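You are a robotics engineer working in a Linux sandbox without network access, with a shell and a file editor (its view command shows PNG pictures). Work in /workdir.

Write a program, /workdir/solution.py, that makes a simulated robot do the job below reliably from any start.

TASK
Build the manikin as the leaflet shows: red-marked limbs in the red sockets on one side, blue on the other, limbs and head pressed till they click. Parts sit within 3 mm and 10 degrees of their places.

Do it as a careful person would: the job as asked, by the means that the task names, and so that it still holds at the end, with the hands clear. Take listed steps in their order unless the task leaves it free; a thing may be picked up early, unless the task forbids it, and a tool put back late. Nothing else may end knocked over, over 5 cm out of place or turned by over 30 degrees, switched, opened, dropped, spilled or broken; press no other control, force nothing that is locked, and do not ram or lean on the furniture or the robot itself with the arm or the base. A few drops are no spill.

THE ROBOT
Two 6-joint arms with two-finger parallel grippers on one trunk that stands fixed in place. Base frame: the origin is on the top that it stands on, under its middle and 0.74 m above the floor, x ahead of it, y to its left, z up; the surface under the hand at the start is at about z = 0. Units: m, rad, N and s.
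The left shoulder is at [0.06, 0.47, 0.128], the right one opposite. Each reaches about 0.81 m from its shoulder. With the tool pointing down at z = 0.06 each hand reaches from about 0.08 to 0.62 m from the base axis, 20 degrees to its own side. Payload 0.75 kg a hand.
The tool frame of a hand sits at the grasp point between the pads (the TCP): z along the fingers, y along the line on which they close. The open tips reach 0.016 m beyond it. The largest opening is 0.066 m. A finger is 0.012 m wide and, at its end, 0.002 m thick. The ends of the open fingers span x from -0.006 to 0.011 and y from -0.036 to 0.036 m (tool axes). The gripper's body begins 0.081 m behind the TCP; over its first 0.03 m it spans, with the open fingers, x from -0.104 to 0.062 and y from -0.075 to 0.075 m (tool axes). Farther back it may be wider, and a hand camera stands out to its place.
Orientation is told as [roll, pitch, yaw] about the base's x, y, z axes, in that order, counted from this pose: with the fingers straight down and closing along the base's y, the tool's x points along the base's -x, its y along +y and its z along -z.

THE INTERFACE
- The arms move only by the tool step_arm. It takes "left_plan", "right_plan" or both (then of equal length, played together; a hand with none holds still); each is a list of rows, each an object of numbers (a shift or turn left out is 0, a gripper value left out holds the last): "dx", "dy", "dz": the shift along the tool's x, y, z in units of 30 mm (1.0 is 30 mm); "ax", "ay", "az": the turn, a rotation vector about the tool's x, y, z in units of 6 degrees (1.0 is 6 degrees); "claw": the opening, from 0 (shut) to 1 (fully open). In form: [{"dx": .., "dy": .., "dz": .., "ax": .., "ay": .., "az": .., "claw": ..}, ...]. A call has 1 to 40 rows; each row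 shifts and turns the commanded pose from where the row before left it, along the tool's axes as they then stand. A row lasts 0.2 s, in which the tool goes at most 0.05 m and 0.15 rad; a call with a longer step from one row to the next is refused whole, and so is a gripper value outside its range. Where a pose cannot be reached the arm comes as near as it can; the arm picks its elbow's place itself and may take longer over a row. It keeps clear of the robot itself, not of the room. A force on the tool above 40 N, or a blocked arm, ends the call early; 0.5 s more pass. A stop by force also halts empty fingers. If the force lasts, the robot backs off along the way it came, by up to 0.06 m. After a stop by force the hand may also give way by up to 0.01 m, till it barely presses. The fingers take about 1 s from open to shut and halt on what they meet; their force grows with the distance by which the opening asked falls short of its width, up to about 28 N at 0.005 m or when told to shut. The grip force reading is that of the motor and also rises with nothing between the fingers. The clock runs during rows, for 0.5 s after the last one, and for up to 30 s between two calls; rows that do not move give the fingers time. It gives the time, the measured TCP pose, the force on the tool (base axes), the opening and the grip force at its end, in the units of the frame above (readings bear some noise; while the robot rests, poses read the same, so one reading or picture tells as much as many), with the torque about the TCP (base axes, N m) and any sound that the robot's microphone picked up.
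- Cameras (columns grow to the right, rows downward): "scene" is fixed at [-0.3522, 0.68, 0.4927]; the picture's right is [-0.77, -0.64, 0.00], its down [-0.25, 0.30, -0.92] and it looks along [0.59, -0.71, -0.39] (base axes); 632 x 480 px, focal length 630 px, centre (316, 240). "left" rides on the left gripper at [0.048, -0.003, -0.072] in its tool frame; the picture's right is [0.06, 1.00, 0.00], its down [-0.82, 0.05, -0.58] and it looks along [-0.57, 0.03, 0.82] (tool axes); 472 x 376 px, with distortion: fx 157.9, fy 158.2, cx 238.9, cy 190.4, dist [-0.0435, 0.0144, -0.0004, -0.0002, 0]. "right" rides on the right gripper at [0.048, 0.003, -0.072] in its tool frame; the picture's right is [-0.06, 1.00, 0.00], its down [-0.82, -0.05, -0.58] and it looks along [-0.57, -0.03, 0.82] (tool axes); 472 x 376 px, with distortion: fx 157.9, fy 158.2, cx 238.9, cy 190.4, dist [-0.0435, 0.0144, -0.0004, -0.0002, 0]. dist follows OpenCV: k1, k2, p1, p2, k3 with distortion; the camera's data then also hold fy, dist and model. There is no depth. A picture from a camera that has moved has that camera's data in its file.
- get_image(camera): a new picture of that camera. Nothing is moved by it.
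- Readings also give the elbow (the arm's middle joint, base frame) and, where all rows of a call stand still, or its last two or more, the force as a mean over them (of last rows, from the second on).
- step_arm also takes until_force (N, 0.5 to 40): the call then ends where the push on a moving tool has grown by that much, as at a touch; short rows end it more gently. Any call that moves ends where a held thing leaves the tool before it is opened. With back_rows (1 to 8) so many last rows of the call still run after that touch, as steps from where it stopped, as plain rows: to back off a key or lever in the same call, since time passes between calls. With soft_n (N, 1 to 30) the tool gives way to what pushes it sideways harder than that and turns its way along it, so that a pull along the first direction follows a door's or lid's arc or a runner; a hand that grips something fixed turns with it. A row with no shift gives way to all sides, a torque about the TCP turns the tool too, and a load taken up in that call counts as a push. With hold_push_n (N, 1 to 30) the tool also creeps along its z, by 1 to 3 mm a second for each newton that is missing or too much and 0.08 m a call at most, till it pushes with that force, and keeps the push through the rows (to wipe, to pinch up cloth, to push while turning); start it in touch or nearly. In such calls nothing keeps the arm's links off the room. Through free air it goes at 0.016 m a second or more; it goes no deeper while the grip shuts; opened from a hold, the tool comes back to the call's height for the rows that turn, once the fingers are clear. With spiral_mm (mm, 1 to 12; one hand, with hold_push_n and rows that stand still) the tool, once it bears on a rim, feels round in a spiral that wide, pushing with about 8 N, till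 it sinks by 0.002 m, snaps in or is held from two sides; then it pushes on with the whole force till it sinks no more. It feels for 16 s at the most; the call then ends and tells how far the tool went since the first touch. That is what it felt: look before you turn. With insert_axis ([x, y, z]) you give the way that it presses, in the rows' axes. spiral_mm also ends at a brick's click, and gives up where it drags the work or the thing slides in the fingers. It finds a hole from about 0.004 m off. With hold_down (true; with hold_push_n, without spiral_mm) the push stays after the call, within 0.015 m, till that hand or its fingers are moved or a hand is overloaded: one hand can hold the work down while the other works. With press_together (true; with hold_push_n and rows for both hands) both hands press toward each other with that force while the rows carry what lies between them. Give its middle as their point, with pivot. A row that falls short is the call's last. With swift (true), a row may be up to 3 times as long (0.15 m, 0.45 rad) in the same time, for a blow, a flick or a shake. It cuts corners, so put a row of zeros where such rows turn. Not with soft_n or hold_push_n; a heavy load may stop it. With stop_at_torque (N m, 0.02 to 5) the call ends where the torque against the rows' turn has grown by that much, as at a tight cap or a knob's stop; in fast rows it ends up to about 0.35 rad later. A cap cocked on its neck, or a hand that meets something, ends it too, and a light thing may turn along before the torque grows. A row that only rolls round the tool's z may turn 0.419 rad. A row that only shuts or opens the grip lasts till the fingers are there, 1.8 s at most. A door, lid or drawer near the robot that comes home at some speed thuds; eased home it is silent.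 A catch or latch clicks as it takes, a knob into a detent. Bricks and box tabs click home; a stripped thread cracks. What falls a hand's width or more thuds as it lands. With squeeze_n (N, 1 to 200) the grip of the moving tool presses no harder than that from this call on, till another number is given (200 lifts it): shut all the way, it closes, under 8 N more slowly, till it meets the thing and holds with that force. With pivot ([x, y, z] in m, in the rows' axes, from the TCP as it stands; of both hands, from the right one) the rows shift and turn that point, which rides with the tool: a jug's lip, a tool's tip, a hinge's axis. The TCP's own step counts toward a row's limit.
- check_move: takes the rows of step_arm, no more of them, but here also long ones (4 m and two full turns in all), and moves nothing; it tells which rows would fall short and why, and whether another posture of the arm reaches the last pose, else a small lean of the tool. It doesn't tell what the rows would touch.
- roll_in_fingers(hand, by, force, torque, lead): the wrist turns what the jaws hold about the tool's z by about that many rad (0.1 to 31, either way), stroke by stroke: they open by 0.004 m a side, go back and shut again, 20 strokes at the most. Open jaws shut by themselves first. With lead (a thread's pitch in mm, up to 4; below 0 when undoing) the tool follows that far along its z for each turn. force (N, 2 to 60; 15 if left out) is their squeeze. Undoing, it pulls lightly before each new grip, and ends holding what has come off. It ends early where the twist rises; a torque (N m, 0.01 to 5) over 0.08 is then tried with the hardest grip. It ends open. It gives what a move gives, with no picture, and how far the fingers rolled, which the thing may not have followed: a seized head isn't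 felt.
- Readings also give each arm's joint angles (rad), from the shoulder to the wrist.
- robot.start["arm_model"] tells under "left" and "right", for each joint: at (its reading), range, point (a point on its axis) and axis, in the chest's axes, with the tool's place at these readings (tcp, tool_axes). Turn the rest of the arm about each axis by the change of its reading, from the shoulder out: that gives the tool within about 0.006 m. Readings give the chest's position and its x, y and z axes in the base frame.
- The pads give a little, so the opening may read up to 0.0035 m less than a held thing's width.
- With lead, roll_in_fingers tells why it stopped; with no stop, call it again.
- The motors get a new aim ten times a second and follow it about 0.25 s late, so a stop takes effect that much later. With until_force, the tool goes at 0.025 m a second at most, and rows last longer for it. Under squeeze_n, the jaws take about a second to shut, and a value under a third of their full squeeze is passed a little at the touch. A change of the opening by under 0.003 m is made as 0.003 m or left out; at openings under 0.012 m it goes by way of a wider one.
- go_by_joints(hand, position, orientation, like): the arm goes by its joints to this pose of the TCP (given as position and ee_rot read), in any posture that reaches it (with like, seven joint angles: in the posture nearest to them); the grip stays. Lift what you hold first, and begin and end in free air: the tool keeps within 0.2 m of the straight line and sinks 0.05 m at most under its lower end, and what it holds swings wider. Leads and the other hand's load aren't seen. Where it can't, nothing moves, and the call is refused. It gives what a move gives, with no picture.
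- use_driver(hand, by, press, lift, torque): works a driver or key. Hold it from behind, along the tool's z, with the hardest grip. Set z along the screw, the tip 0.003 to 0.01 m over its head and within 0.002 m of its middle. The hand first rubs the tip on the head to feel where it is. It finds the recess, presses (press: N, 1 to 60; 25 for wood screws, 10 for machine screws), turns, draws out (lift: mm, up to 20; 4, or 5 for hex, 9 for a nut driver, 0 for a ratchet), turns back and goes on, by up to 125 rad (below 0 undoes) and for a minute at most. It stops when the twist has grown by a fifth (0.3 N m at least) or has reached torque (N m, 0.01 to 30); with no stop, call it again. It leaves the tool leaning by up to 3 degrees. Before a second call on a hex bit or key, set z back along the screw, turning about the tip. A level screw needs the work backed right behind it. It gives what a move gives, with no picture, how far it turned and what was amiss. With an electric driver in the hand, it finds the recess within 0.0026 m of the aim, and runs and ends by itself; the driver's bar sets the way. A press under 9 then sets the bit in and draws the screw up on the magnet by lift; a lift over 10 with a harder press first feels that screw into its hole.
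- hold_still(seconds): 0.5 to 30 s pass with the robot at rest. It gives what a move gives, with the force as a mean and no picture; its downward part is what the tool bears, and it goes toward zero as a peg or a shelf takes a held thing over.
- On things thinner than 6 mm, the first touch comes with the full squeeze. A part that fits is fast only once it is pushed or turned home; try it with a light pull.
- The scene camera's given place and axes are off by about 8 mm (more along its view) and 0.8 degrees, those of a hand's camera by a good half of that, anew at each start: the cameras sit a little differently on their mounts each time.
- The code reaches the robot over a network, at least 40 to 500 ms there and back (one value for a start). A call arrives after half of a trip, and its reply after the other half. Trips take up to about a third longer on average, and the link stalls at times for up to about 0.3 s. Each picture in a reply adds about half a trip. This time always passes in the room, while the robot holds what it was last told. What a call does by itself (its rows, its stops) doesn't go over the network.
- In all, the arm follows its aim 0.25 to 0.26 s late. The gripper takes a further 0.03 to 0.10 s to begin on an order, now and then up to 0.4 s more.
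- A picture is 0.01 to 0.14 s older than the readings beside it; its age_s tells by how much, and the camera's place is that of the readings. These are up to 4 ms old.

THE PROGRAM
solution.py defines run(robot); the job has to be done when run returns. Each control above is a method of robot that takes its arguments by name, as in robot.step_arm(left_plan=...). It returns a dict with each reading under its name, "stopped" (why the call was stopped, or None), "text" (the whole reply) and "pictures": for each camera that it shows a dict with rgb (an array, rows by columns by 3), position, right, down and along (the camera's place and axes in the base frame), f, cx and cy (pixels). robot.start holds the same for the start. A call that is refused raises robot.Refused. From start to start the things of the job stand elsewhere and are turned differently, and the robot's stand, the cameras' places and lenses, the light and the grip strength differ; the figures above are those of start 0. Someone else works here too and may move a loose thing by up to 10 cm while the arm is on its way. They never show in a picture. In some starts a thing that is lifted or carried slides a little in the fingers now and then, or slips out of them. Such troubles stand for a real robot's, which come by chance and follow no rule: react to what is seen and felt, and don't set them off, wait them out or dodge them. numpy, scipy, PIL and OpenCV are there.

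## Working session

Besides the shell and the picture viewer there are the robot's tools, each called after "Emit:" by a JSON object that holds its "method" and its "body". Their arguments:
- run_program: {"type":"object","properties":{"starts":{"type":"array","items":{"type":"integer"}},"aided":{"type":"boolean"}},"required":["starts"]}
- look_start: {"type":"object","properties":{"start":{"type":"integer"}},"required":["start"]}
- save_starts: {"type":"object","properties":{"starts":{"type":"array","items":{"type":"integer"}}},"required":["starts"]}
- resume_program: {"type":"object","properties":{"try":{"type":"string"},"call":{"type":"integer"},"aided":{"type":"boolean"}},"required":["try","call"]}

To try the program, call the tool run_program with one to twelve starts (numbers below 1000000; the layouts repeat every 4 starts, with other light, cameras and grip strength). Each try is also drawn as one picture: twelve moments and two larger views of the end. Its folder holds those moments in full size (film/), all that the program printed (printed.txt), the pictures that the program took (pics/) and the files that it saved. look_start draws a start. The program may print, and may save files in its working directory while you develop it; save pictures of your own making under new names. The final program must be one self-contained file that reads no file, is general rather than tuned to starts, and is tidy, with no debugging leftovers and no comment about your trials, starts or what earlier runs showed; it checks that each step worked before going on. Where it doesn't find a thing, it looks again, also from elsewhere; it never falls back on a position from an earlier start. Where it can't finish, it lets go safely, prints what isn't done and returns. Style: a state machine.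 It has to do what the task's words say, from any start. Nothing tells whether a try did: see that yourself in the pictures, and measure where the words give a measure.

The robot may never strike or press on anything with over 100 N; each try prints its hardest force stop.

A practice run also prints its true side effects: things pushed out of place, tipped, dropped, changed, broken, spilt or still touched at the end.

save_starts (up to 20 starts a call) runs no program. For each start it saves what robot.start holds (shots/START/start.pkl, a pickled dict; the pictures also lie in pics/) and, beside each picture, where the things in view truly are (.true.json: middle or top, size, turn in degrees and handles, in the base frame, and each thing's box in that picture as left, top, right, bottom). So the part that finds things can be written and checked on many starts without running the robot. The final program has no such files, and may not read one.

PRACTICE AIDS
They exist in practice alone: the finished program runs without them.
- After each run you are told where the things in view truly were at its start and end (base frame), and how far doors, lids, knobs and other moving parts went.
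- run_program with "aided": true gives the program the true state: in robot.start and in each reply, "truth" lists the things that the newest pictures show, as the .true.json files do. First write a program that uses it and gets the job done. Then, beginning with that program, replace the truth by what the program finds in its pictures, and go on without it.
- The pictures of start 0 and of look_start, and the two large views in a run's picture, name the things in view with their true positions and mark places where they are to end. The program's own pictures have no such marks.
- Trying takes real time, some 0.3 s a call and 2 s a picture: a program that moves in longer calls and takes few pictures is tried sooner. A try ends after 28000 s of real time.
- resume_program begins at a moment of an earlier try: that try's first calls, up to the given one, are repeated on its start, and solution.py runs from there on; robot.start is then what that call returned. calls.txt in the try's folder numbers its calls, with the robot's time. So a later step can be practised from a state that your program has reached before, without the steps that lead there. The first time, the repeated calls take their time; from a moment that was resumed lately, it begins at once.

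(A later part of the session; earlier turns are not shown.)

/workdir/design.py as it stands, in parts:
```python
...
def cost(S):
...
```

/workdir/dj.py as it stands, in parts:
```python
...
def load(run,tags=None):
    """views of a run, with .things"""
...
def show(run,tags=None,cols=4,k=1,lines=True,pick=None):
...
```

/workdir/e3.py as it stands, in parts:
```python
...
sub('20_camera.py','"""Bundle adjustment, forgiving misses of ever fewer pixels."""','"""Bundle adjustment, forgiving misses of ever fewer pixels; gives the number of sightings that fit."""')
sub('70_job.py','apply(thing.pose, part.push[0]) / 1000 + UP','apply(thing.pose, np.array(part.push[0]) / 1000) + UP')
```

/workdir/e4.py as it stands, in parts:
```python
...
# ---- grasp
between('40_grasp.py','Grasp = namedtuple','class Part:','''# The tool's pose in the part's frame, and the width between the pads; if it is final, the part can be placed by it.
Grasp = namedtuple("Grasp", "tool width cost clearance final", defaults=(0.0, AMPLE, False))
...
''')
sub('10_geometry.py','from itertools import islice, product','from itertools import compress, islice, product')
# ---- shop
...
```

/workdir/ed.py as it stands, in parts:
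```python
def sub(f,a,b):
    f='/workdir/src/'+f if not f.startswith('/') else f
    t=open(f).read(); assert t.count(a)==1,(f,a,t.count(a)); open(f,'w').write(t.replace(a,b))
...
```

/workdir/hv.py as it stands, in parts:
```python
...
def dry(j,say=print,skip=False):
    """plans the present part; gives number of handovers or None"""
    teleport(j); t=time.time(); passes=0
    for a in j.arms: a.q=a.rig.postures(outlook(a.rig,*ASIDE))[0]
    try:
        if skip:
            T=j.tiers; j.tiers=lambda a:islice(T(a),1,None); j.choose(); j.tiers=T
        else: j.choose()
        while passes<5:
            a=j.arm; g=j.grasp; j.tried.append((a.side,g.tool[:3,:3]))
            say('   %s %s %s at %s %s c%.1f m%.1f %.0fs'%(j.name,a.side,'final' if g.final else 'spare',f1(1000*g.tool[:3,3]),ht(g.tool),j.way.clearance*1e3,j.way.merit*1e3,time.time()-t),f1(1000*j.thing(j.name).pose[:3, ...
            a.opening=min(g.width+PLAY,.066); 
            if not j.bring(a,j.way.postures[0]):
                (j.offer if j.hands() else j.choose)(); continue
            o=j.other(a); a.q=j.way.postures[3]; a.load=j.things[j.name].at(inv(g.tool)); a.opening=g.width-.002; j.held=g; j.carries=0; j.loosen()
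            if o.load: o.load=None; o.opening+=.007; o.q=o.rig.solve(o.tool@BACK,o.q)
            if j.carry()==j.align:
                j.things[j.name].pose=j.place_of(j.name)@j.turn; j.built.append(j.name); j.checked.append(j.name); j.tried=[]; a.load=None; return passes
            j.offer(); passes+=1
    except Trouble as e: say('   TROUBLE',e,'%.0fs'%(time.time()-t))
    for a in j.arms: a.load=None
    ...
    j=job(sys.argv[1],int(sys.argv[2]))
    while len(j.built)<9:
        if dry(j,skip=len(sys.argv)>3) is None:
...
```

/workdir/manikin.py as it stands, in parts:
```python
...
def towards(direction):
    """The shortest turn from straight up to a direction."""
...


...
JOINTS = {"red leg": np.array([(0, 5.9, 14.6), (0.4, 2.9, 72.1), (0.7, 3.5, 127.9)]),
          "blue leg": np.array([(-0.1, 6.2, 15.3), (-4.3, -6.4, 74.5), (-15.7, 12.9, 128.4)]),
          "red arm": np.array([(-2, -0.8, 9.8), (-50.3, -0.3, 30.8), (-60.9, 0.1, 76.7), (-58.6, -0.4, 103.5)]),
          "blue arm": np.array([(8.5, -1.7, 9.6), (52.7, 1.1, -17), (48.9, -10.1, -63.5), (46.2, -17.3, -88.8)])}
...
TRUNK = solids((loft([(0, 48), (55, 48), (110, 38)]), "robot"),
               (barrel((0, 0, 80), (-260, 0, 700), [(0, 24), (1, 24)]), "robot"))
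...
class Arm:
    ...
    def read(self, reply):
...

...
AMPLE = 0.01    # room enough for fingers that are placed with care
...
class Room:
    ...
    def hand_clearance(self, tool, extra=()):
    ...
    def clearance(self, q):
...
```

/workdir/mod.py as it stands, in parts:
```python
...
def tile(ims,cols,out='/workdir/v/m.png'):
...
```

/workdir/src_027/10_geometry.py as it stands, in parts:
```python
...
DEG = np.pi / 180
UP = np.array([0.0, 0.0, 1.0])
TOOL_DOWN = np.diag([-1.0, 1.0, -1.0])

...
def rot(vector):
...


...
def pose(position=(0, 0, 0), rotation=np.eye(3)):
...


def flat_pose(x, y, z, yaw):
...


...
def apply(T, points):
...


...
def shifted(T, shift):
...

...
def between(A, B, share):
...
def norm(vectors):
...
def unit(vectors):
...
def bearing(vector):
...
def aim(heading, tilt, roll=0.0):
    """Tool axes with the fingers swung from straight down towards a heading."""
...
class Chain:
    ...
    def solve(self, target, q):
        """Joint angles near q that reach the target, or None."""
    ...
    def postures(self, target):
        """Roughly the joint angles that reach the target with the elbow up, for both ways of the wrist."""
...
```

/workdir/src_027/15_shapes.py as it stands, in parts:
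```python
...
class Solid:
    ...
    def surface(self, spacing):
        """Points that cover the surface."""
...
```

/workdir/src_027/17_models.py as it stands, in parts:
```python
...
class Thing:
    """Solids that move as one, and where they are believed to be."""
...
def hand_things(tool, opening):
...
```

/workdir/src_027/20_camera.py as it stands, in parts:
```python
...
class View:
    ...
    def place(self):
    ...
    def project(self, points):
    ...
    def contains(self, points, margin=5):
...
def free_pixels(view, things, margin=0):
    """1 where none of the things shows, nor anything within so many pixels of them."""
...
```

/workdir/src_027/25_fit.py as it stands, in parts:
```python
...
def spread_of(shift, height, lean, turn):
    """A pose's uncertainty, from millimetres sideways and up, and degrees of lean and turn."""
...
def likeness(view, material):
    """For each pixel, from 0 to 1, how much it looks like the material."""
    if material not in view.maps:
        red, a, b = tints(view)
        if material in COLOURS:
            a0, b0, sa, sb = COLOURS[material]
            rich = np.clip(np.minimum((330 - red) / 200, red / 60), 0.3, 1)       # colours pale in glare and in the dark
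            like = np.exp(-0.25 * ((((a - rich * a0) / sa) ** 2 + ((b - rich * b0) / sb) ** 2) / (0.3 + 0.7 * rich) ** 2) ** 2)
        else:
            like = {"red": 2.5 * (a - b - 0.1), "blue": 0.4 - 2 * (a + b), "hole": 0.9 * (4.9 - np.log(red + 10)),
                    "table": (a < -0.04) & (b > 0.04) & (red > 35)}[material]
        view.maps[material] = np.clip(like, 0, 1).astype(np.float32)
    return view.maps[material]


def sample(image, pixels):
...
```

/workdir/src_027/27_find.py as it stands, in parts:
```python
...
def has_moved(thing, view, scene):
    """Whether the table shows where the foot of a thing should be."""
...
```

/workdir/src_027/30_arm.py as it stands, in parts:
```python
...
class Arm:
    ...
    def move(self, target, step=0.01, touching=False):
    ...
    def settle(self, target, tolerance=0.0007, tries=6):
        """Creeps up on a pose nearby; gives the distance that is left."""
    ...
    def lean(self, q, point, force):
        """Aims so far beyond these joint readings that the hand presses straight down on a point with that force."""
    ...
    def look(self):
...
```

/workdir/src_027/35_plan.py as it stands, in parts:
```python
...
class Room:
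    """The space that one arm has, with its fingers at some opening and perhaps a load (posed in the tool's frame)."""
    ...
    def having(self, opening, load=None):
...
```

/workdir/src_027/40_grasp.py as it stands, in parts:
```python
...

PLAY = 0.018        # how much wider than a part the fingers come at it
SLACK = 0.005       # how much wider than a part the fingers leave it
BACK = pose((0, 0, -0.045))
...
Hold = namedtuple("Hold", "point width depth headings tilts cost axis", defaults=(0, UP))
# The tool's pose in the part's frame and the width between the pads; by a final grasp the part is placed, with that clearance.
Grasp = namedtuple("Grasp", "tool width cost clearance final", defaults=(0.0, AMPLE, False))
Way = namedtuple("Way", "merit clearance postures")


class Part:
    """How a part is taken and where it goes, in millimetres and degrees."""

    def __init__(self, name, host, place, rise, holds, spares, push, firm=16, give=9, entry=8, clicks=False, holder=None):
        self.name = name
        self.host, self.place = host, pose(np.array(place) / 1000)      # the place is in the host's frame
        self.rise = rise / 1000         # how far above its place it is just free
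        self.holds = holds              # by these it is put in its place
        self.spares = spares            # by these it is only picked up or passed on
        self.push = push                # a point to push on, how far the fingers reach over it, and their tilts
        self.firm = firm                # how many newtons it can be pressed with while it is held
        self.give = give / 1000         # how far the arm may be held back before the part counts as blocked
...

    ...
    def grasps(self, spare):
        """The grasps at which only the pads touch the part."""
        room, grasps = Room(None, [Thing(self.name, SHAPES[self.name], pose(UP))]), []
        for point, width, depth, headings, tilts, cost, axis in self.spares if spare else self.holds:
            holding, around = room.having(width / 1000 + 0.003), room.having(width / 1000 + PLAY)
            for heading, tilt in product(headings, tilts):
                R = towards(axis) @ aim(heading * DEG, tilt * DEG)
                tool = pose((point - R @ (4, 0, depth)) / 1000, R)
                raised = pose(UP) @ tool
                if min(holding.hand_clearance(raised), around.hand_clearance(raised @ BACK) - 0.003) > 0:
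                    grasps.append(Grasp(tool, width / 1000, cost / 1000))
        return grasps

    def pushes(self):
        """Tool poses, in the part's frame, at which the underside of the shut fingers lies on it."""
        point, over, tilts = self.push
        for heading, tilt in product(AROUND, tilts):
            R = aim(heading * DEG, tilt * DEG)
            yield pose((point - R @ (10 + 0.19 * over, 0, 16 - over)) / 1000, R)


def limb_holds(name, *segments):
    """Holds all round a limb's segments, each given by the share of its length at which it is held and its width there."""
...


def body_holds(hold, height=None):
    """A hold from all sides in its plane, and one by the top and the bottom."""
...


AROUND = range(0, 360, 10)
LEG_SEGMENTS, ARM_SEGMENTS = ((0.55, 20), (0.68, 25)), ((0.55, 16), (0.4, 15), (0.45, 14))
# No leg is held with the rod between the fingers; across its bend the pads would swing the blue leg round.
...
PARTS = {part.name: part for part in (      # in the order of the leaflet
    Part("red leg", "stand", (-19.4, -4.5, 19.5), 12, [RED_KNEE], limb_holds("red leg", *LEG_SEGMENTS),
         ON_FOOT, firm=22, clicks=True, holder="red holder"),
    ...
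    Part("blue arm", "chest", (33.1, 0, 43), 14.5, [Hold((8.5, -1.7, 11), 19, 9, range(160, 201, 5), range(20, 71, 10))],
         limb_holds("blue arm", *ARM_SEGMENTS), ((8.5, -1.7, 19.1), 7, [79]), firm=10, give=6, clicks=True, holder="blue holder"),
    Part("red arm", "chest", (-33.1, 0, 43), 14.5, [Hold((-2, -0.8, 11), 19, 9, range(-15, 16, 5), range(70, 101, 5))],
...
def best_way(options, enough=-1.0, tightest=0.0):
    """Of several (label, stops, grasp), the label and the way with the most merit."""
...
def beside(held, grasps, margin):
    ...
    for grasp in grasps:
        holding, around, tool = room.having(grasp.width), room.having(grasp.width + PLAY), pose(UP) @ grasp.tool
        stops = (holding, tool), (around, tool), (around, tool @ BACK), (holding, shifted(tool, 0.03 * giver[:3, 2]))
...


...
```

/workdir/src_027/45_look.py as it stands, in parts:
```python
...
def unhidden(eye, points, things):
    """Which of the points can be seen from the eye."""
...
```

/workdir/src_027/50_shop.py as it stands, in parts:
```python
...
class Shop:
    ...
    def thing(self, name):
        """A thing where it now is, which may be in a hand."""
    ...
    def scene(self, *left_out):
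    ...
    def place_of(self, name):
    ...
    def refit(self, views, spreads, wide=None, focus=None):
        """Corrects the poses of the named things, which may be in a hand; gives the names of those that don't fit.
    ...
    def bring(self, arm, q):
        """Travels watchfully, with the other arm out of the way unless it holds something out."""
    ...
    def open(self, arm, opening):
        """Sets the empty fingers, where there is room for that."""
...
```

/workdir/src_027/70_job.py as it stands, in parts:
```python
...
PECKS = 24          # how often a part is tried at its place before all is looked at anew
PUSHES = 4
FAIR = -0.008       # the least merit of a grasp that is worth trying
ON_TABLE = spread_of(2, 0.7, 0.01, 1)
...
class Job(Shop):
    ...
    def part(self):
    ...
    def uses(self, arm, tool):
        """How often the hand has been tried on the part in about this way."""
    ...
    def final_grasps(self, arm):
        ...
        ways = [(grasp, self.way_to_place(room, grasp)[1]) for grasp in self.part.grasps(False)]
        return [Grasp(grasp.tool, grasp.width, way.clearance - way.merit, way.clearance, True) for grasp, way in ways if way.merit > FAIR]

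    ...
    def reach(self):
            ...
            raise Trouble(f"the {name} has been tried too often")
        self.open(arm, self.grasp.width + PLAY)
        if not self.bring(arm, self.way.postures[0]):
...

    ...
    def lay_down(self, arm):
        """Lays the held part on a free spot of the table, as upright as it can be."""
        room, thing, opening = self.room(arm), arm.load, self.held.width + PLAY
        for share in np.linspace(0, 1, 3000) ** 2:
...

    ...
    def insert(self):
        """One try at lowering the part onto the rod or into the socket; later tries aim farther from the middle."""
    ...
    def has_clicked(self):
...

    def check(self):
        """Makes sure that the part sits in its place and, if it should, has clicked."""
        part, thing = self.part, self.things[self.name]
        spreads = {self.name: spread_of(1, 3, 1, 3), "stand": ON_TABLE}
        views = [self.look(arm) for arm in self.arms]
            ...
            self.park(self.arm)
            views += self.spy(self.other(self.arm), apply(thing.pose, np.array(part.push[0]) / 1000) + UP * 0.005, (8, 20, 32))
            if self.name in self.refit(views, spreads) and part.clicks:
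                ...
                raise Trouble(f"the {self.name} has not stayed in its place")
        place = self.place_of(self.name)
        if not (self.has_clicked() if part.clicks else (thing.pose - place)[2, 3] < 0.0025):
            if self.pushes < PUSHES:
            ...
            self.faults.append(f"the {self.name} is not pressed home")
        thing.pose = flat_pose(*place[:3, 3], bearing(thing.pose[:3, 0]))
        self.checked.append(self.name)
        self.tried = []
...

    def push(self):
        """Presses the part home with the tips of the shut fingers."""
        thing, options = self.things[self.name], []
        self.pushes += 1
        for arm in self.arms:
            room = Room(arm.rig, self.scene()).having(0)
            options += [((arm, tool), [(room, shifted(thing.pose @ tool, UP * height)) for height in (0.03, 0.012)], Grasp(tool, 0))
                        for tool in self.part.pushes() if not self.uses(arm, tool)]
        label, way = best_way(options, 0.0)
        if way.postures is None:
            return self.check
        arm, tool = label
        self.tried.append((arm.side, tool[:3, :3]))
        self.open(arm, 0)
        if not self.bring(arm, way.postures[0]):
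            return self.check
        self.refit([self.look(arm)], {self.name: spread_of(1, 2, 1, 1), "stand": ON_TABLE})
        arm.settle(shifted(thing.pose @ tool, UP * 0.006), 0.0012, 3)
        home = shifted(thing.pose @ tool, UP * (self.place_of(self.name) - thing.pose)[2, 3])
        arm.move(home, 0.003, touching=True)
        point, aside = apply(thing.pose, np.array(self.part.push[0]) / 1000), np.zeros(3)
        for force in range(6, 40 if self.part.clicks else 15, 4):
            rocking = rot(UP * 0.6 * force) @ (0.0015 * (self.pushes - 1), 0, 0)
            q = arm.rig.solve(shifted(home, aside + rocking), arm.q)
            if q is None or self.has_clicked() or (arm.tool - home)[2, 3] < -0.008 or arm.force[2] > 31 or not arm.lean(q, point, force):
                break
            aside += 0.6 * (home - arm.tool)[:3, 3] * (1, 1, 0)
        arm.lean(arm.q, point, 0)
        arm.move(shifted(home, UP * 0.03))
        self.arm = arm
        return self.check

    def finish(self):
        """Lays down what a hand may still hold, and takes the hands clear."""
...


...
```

```bash
cd /workdir && export OMP_NUM_THREADS=1 && python - <<'EOF'
from ed import *
f='70_job.py'
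sub(f,'spreads = {self.name: spread_of(1, 3, 1, 3), "stand": ON_TABLE}','spreads = {self.name: spread_of(0.6, 3, 6 if part.clicks else 1, 3), "stand": ON_TABLE}')
sub(f,'''        place = self.place_of(self.name)
        if not (self.has_clicked() if part.clicks else (thing.pose - place)[2, 3] < 0.0025):''','''        if not (self.has_clicked() if part.clicks else self.standing_out()[2] < 0.0025):''')
sub(f,'''        thing.pose = flat_pose(*place[:3, 3], bearing(thing.pose[:3, 0]))
''','''        thing.pose = self.seat()
''')
sub(f,'''    def check(self):''','''    def seat(self):
        """The part's place, turned as the part is."""
        return flat_pose(*self.place_of(self.name)[:3, 3], bearing(self.things[self.name].pose[:3, 0]))

    def standing_out(self):
        """How far the spot to push on is from where it belongs."""
        return apply(self.things[self.name].pose, self.part.spot) - apply(self.seat(), self.part.spot)

    def check(self):''')
sub(f,'apply(thing.pose, np.array(part.push[0]) / 1000) + UP * 0.005','apply(thing.pose, part.spot) + UP * 0.005')
between(f,'    def push(self):','    def finish(','''    def push(self):
        """Presses the part home with the tips of the shut fingers; one that leans is drawn upright by them."""
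        options = []
        self.pushes += 1
        for arm in self.arms:
            room, above = Room(arm.rig, self.scene()).having(0), shifted(self.seat(), self.standing_out())
            options += [((arm, tool), [(room, shifted(above @ tool, UP * height)) for height in (0.03, 0.012)], Grasp(tool, 0))
                        for tool in self.part.pushes() if not self.uses(arm, tool)]
        label, way = best_way(options, 0.0)
        if label is None:
            return self.check
        arm, tool = self.arm, _ = label
        self.tried.append((arm.side, tool[:3, :3]))
        self.open(arm, 0)
        if not self.bring(arm, way.postures[0]):
            return self.check
        self.refit([self.look(arm)], {self.name: spread_of(1, 2, 1, 1), "stand": ON_TABLE})
        home, spot, out = self.seat() @ tool, apply(self.seat(), self.part.spot), self.standing_out()
        arm.settle(shifted(home, out + UP * 0.006), 0.0012, 3)
        arm.move(shifted(home, out * FLAT), 0.003, touching=True)
        drift = np.zeros(3)
        for force in range(4, 40 if self.part.clicks else 15, 4):
            target = shifted(home, out * FLAT * max(1 - force / 6, -0.35))
            rocking = rot(UP * 0.6 * force) @ (0.0005 * (self.pushes - 1), 0, 0)
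            q = arm.rig.solve(shifted(target, drift + rocking), arm.q)
            if q is None or self.has_clicked() or (arm.tool - home)[2, 3] < -0.008 or arm.force[2] > 30 or not arm.lean(q, spot, force):
                break
            drift += 0.6 * (target - arm.tool)[:3, 3] * FLAT
        arm.lean(arm.q, spot, 0)
        arm.move(shifted(arm.tool, UP * 0.03))
        return self.check

''')
sub(f,'PUSHES = 4','PUSHES = 6')
sub('10_geometry.py','UP = np.array([0.0, 0.0, 1.0])\n','UP, FLAT = np.array([0.0, 0.0, 1.0]), np.array([1.0, 1.0, 0.0])\n')
f='40_grasp.py'
sub(f,'''        self.push = push                # a point to push on, how far the fingers reach over it, and their tilts
''','''        self.spot = np.array(push[0]) / 1000        # where it is pushed
        self.over, self.tilts = push[1:]            # how far the fingers reach over that spot, and their tilts
''')
sub(f,'''        point, over, tilts = self.push
        for heading, tilt in product(AROUND, tilts):
            R = aim(heading * DEG, tilt * DEG)
            yield pose((point - R @ (10 + 0.19 * over, 0, 16 - over)) / 1000, R)''','''        for heading, tilt in product(AROUND, self.tilts):
            R = aim(heading * DEG, tilt * DEG)
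            yield pose(self.spot - R @ (10 + 0.19 * self.over, 0, 16 - self.over) / 1000, R)''')
EOF
python build.py; cat hm.py | head -30; grep -n -B3 'has been moved' runs/027_start24/out.txt | cut -c1-140
```

```text
from dj import *
import glob
for run in sorted(glob.glob('runs/022_start*')):
    V=load(run[5:]); mx=[]
    for t,v in V.items():
        if v.e['state'] not in('reach','carry','push'): continue
        # what stands
        for n,th in v.things.items():
            if n in('leaflet',) or th.pose[2,3]>.004 or th.pose[2,3]<-.1 or n==v.e['name'] and v.e['state']=='carry': continue
            sc=[x for m,x in v.things.items() if m!=n]+[Thing('trunk',TRUNK)]
            if has_moved(th,v,sc): mx.append((t,v.e['state'],v.e['name'],n))
    print(run,mx)
63-#203 offer red leg t475 real429 w18.4 
64-    settle 1 [-1.1 1.4 -3.9 0.5 -0.2 -0.1]
65-#211 reach red leg t499 real453 w66.0 right spare [6.  9.7 118.2] h-130 t66 m10.0 q[1.4 -0.4 2. -0.  1.1 2.4]
66:TROUBLE #217 reach red leg the neck has been moved
67-  truth {'name': 'straight manikin leg', 'centre': [0.111, -0.081, 0.181], 'size': [0.025, 0.035, 0.153], 'yaw': 34.0, 'tilt': 85, 'foot_
68:Trouble: the neck has been moved
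--
81-#261 offer red leg t597 real547 w17.7 
82-    settle 0 [2.1 0.2 -1.2 0.1 -0.  0.6]
83-#268 reach red leg t628 real573 w66.0 right spare [-1.4 -8.2 111.2] h81 t64 m10.0 q[1.5 -0.1 1.5 0.1 1.  0.2]
84:TROUBLE #274 reach red leg the pelvis has been moved
85-  truth {'name': 'straight manikin leg', 'centre': [0.127, 0.059, 0.315], 'size': [0.025, 0.035, 0.153], 'yaw': 167.0, 'tilt': 103, 'foot
86:Trouble: the pelvis has been moved
--
412-#927 offer chest t1988 real1748 w57.8 
413-    settle 1 [-0.4 -0.2 -1.6 0.3 -0.1 -0.1]
414-#936 reach chest t2013 real1773 w47.3 right final h180 t51 m9.7 q[0.6 -0.4 2.2 1.2 1.6 -0.8]
415:TROUBLE #942 reach chest the head has been moved
416-  truth {'name': 'manikin chest', 'centre': [0.106, -0.157, 0.274], 'size': [0.086, 0.043, 0.058], 'yaw': -84.0, 'tilt': 53, 'foot_top_z
417:Trouble: the head has been moved
--
507-   fit stand 1110,1111 0.31/315 [0.1 0.1 0.1 -0. -0.  0. ] vs truth [1.2 -0.5 1.1] yaw -0 tilt 0.0/0
508-#1111 choose neck t2346 real2091 w25.2 
509-#1111 reach head t2346 real2091 w65.6 right final h-135 t50 m9.9 q[1.3 0.5 1.7 0.4 1.7 -2.7]
510:TROUBLE #1118 reach head the head has been moved
511-  truth {'name': 'manikin head', 'centre': [0.047, -0.185, 0.02], 'size': [0.032, 0.032, 0.04], 'yaw': -123.0, 'tilt': 0, 'foot_top_z': 
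512:Trouble: the head has been moved
```

```bash
cd /workdir && export OMP_NUM_THREADS=1 && cat > hm2.py <<'EOF'
from dj import *
from mod import tile
def marks(thing,view,scene):
    solid = max(thing.solids, key=lambda solid: solid.volume)
    points = solid.surface(0.004)
    points = points[apply(thing.pose, points)[:, 2] < 0.025]
    points = points[::1 + len(points) // 300]
    outward = unit((points @ solid.planes[:, :3].T + solid.planes[:, 3] > -0.001) @ solid.planes[:, :3])
    points = apply(thing.pose, points - 0.005 * outward)
    points = points[view.contains(points) & (norm(points - view.pose[:3, 3]) < 0.6)]
    points = points[unhidden(view.pose[:3, 3], points, scene + hand_things(view.tool, view.opening) + view.other_arm)]
    table = likeness(view, "table") * free_pixels(view, view.fingers, 10)
    return view.project(points), sample(table, view.project(points)[None])[0] if len(points) else np.zeros(0)
ims=[]
for c,n in((217,'neck'),(274,'pelvis'),(942,'head'),(1118,'head')):
    for t,v in load('027_start24',(c-1,c)).items():
        sc=[x for m,x in v.things.items() if m!=n]+[Thing('trunk',TRUNK)]
        if has_moved(v.things[n],v,sc):
            px,val=marks(v.things[n],v,sc); print(t,v.e['side'],n,len(px),'%.2f'%val.mean(),'d %.2f'%norm(v.pose[:3,3]-v.things[n].pose[:3,3]))
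            c0=px.mean(0); k=5; M_=np.array([[k,0,150-k*c0[0]],[0,k,150-k*c0[1]]]); im=cv2.warpAffine(v.rgb[...,::-1],M_,(300,300))
            for p,x in zip(px,val): cv2.circle(im,tuple(int(a) for a in M_@np.r_[p,1]),1,(0,0,255) if x>.3 else (255,0,0),-1)
            ims.append(im)
tile(ims,4)
EOF
python hm2.py
```

```text
217 right neck 40 0.11 d 0.35
274 right pelvis 41 0.50 d 0.40
942 right head 234 0.43 d 0.46
1118 right head 234 0.23 d 0.26
```

View /workdir/v/m.png

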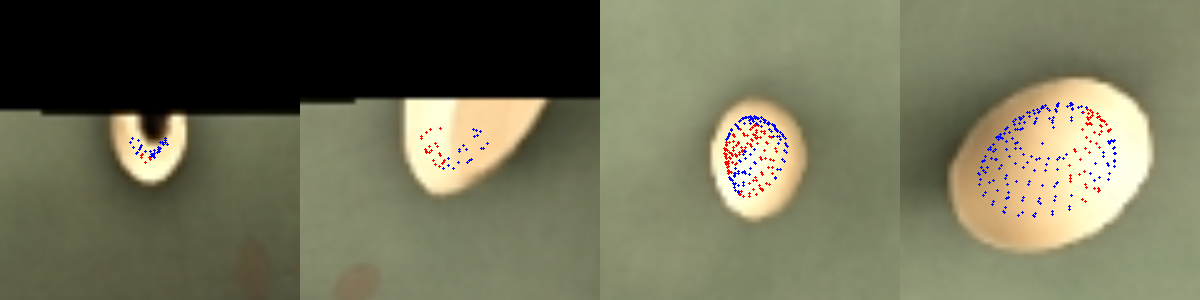

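```bash
cd /workdir && export OMP_NUM_THREADS=1 && python - <<'EOF'
from ed import *
sub('25_fit.py','"table": (a < -0.04) & (b > 0.04) & (red > 35)}','"table": (a < -0.04) & (b > 0.04) & (red > 35) & (red < 215)}')
EOF
python build.py; python hm2.py 2>&1 | tail -1; grep -n -A32 '^#[0-9]* reach red arm' runs/027_start21/out.txt | grep -v '^[0-9]*-    ' | cut -c1-150 | head -24; python - <<'EOF'
import sys; sys.path.insert(0,'/workdir')
from dj import *
L=[l for l in open('runs/027_start25/out.txt') if l.startswith('TROUBLE #247')]
show('027_start25',range(225,250),4,1,pick=lambda e:e['state']=='seek')
EOF
```

```text
ValueError: need at least one array to concatenate
501:#802 reach red arm t1385 real1457 w66.0 left spare [-32.9 -0.4 32.2] h-180 t2 m10.0 q[0.4 -0.4 2.1 -0.  1.4 2.3]
503-   fit red arm 812 0.38/136 [1.4 0.4 0.4 -0.5 -0.1 1.3] vs truth [-2.3 0.4 0.9] yaw 2 tilt 1.6/2
505-   fit red arm 812,814 0.38/326 [-0.  0.  0.5 -0.4 -0.1 0.1] vs truth [-2.4 0.7 1.1] yaw 2 tilt 2.0/2
507-#817 take red arm t1416 real1476 w34.1 
512-   rising red arm 0.19
513-   rising red holder -0.21
514-   fit red arm 822 0.37/189 [-0.3 0.7 0.7 0.9 -0.7 -0.1] vs truth [-3.8 2.5 2.5] yaw 1 tilt 1.7/1
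515-   fit red holder 822 0.46/71 [0.4 1.4 0.8 0. -0.  0.9] vs truth [-2.4 0.9 2. ] yaw 0 tilt 0.0/0
516-#822 carry red arm t1424 real1484 w15.6 
517-#822 offer red arm t1424 real1484 w15.6 
520-TROUBLE #831 offer red arm the red arm had to be laid down
521-  truth {'name': 'raised manikin arm', 'centre': [0.09, 0.226, 0.008], 'size': [0.074, 0.02, 0.119], 'yaw': 35.0, 'tilt': 90, 'foot_top_z': [-0.00
522-Trouble: the red arm had to be laid down
523-#834 survey red arm t1445 real1506 w33.5 
524-   found leaflet vs truth [1.4 2.1 -0.4] yaw 1 tilt 0.0/0
525-   found stand vs truth [0.7 -0.3 1. ] yaw 0 tilt 0.0/0
526-   found red holder vs truth [-1.9 0.3 2.2] yaw 0 tilt 0.0/0
527-   found blue holder vs truth [2.7 1.2 0.8] yaw -0 tilt 0.0/0
528-   found red arm vs truth [-119.6 -226.8 -963.4] yaw -35 tilt 0.0/90
529-#911 seek red arm t1573 real1597 w65.7 
530-   fallen red arm True 24 [85.9 278.9 11.8] vs truth [-1.9 -0.6 1.2] yaw 1 tilt 90.0/90
531-   fallen red arm True 28 [85.9 278.2 12.5] vs truth [-2. -1.3 1.7] yaw 1 tilt 90.6/90
532-#927 choose red arm t1650 real1677 w65.7 
533:#927 reach red arm t1650 real1683 w66.0 right spare [-59.2  8.  97.2] h-88 t64 m2.2 q[1.4 0.8 1. 0.4 1.1 2.2]
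```

View /workdir/v/m.png

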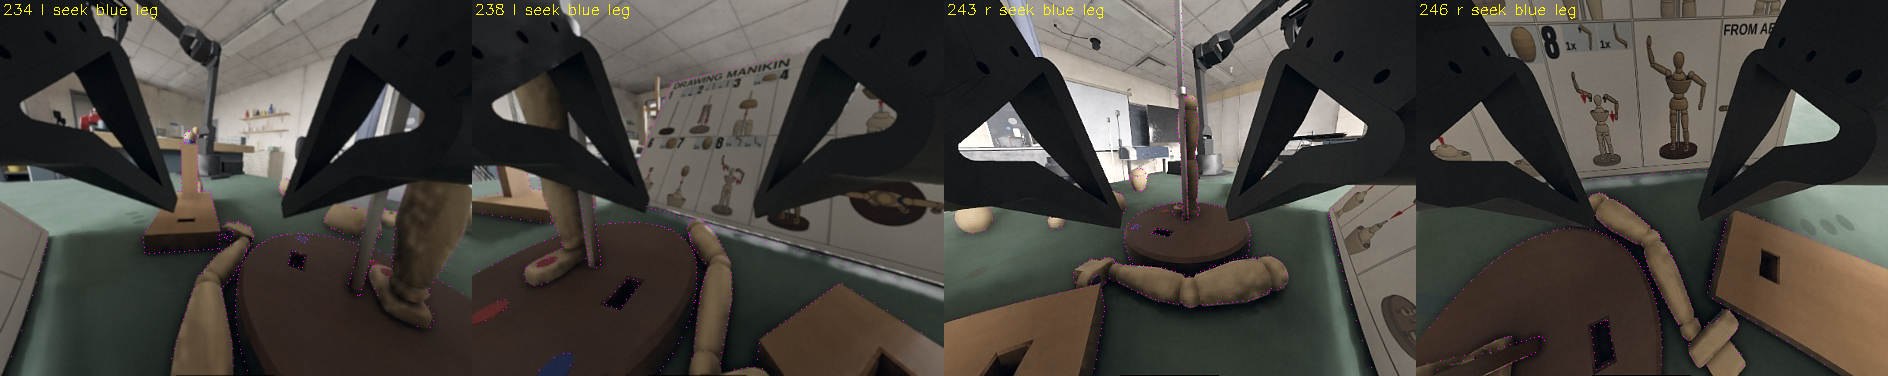

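```bash
cd /workdir && export OMP_NUM_THREADS=1 && python - <<'EOF'
from ed import *
f='40_grasp.py'
sub(f,'''PLAY = 0.018        # how much wider than a part the fingers come at it
''','')
between(f,"# The tool's pose in the part's frame and the width","class Part:",'''Way = namedtuple("Way", "merit clearance postures")


class Grasp(namedtuple("Grasp", "tool width cost clearance final", defaults=(0.0, AMPLE, False))):
    """The tool's pose in the part's frame and the width between the pads; a final grasp places the part with that clearance."""

    @property
    def opening(self):
        """How wide the fingers come at the part."""
        return self.width + (0.018 if self.final else 0.011)


''')
between(f,"        for point, width, depth, headings, tilts, cost, axis in","    def pushes(",'''        for point, width, depth, headings, tilts, cost, axis in self.spares if spare else self.holds:
            for heading, tilt in product(headings, tilts):
                R = towards(axis) @ aim(heading * DEG, tilt * DEG)
                grasp = Grasp(pose((point - R @ (4, 0, depth)) / 1000, R), width / 1000, cost / 1000, final=not spare)
                holding, around, tool = room.having(grasp.width + 0.003), room.having(grasp.opening), pose(UP) @ grasp.tool
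                if holding.hand_clearance(tool) > 0 and around.hand_clearance(tool @ BACK) > 0.003:
                    grasps.append(grasp)
        return grasps

''')
between(f,'def limb_holds(','def body_holds(','''def limb_holds(name, places):
    """Holds all round a limb, each given by a segment, the share of its length, the width there and a cost."""
    joints = JOINTS[name]
    return [Hold(joints[i] + share * (joints[i + 1] - joints[i]), width, 11, range(0, 360, 12), (-115, -90, -65, 65, 90, 115),
                 cost, joints[i + 1] - joints[i]) for i, share, width, cost in places]


''')
sub(f,'LEG_SEGMENTS, ARM_SEGMENTS = ((0.55, 20), (0.68, 25)), ((0.55, 16), (0.4, 15), (0.45, 14))',
'''ALONG_LEG = (0, 0.25, 16, 3), (0, 0.6, 20, 0), (1, 0, 18, 2), (1, 0.68, 25, 0), (1, 1, 22, 3)
ALONG_ARM = (0, 0, 19, 2), (0, 0.55, 16, 0), (1, 0.4, 15, 0), (2, 0.45, 14, 2)''')
t=open('/workdir/src/'+f).read().replace('*LEG_SEGMENTS','ALONG_LEG').replace('*ARM_SEGMENTS','ALONG_ARM').replace('grasp.width + PLAY','grasp.opening'); open('/workdir/src/'+f,'w').write(t)
f='70_job.py'
t=open('/workdir/src/'+f).read().replace('self.grasp.width + PLAY','self.grasp.opening').replace('self.held.width + PLAY','self.held.opening'); open('/workdir/src/'+f,'w').write(t)
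sub(f,'[Grasp(grasp.tool, grasp.width, way.clearance - way.merit, way.clearance, True) for','[grasp._replace(cost=way.clearance - way.merit, clearance=way.clearance) for')
sub('/workdir/hv.py','min(g.width+PLAY,.066)','min(g.opening,.066)')
EOF
python build.py; grep -n PLAY manikin.py; grep -m3 '^#[0-9]* choose' runs/027_start25/out.txt; sed -i 's/    while len(j.built)<9:/    for _ in range(int(os.environ.get("N",9))):\n        if len(j.built)==9: break/' hv.py; N=1 python hv.py 027_start25 246
```

```text
#78 choose  t141 real164  
#130 choose red leg t234 real247 w23.5 
#247 choose blue leg t504 real479 w65.6 Traceback (most recent call last):
  File "/workdir/hv.py", line 34, in <module>
    j=job(sys.argv[1],int(sys.argv[2]))
  File "/workdir/ck.py", line 3, in job
    ck=pickle.load(open(f'/workdir/runs/{run}/ck/{call}.pkl','rb'))
                   ~~~~^^^^^^^^^^^^^^^^^^^^^^^^^^^^^^^^^^^^^^^^^^^
FileNotFoundError: [Errno 2] No such file or directory: '/workdir/runs/027_start25/ck/246.pkl'
```

```bash
cd /workdir && ls && wc -l src/*.py
```

```text
__pycache__
az.py
az2.py
az3.py
ba.py
build.py
cal2.pkl
cal6.pkl
ck.py
col.py
cw.pkl
cw.py
design.py
dev.py
dj.py
dropx.py
dv.py
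e1.py
e2.py
e3.py
e4.py
e5.py
e6.py
e7.py
ed.py
ex.py
ex1.py
ex2.pkl
ex2.py
ex3.py
ex3l.pkl
ex3r.pkl
ex4.pkl
ex4.py
fake.py
fitm.py
fitshape.py
fr.py
fr2.py
fs.py
fs2.py
gm.py
gp.py
gs.py
hl.py
hm.py
hm2.py
hp.py
hp2.py
hv.py
hz.py
idf.py
ins.py
jz.py
jz2.py
kin.py
lf.py
manikin.py
mem.py
mod.py
modes.py
ov.py
pics
pr.py
probe.pkl
ps.py
runs
sag.py
shape.pkl
shape2.pkl
shots
shp.py
solution.py
src
src_020
src_022
src_025
src_027
start0
stub.py
sv.py
t1.py
t2.py
tcal.py
tf.py
tl.py
ts.py
v
vo.py
   176 src/10_geometry.py
    84 src/15_shapes.py
   138 src/17_models.py
   248 src/20_camera.py
   176 src/25_fit.py
   160 src/27_find.py
   152 src/30_arm.py
   123 src/35_plan.py
   164 src/40_grasp.py
    47 src/45_look.py
   199 src/50_shop.py
   446 src/70_job.py
  2113 total
```

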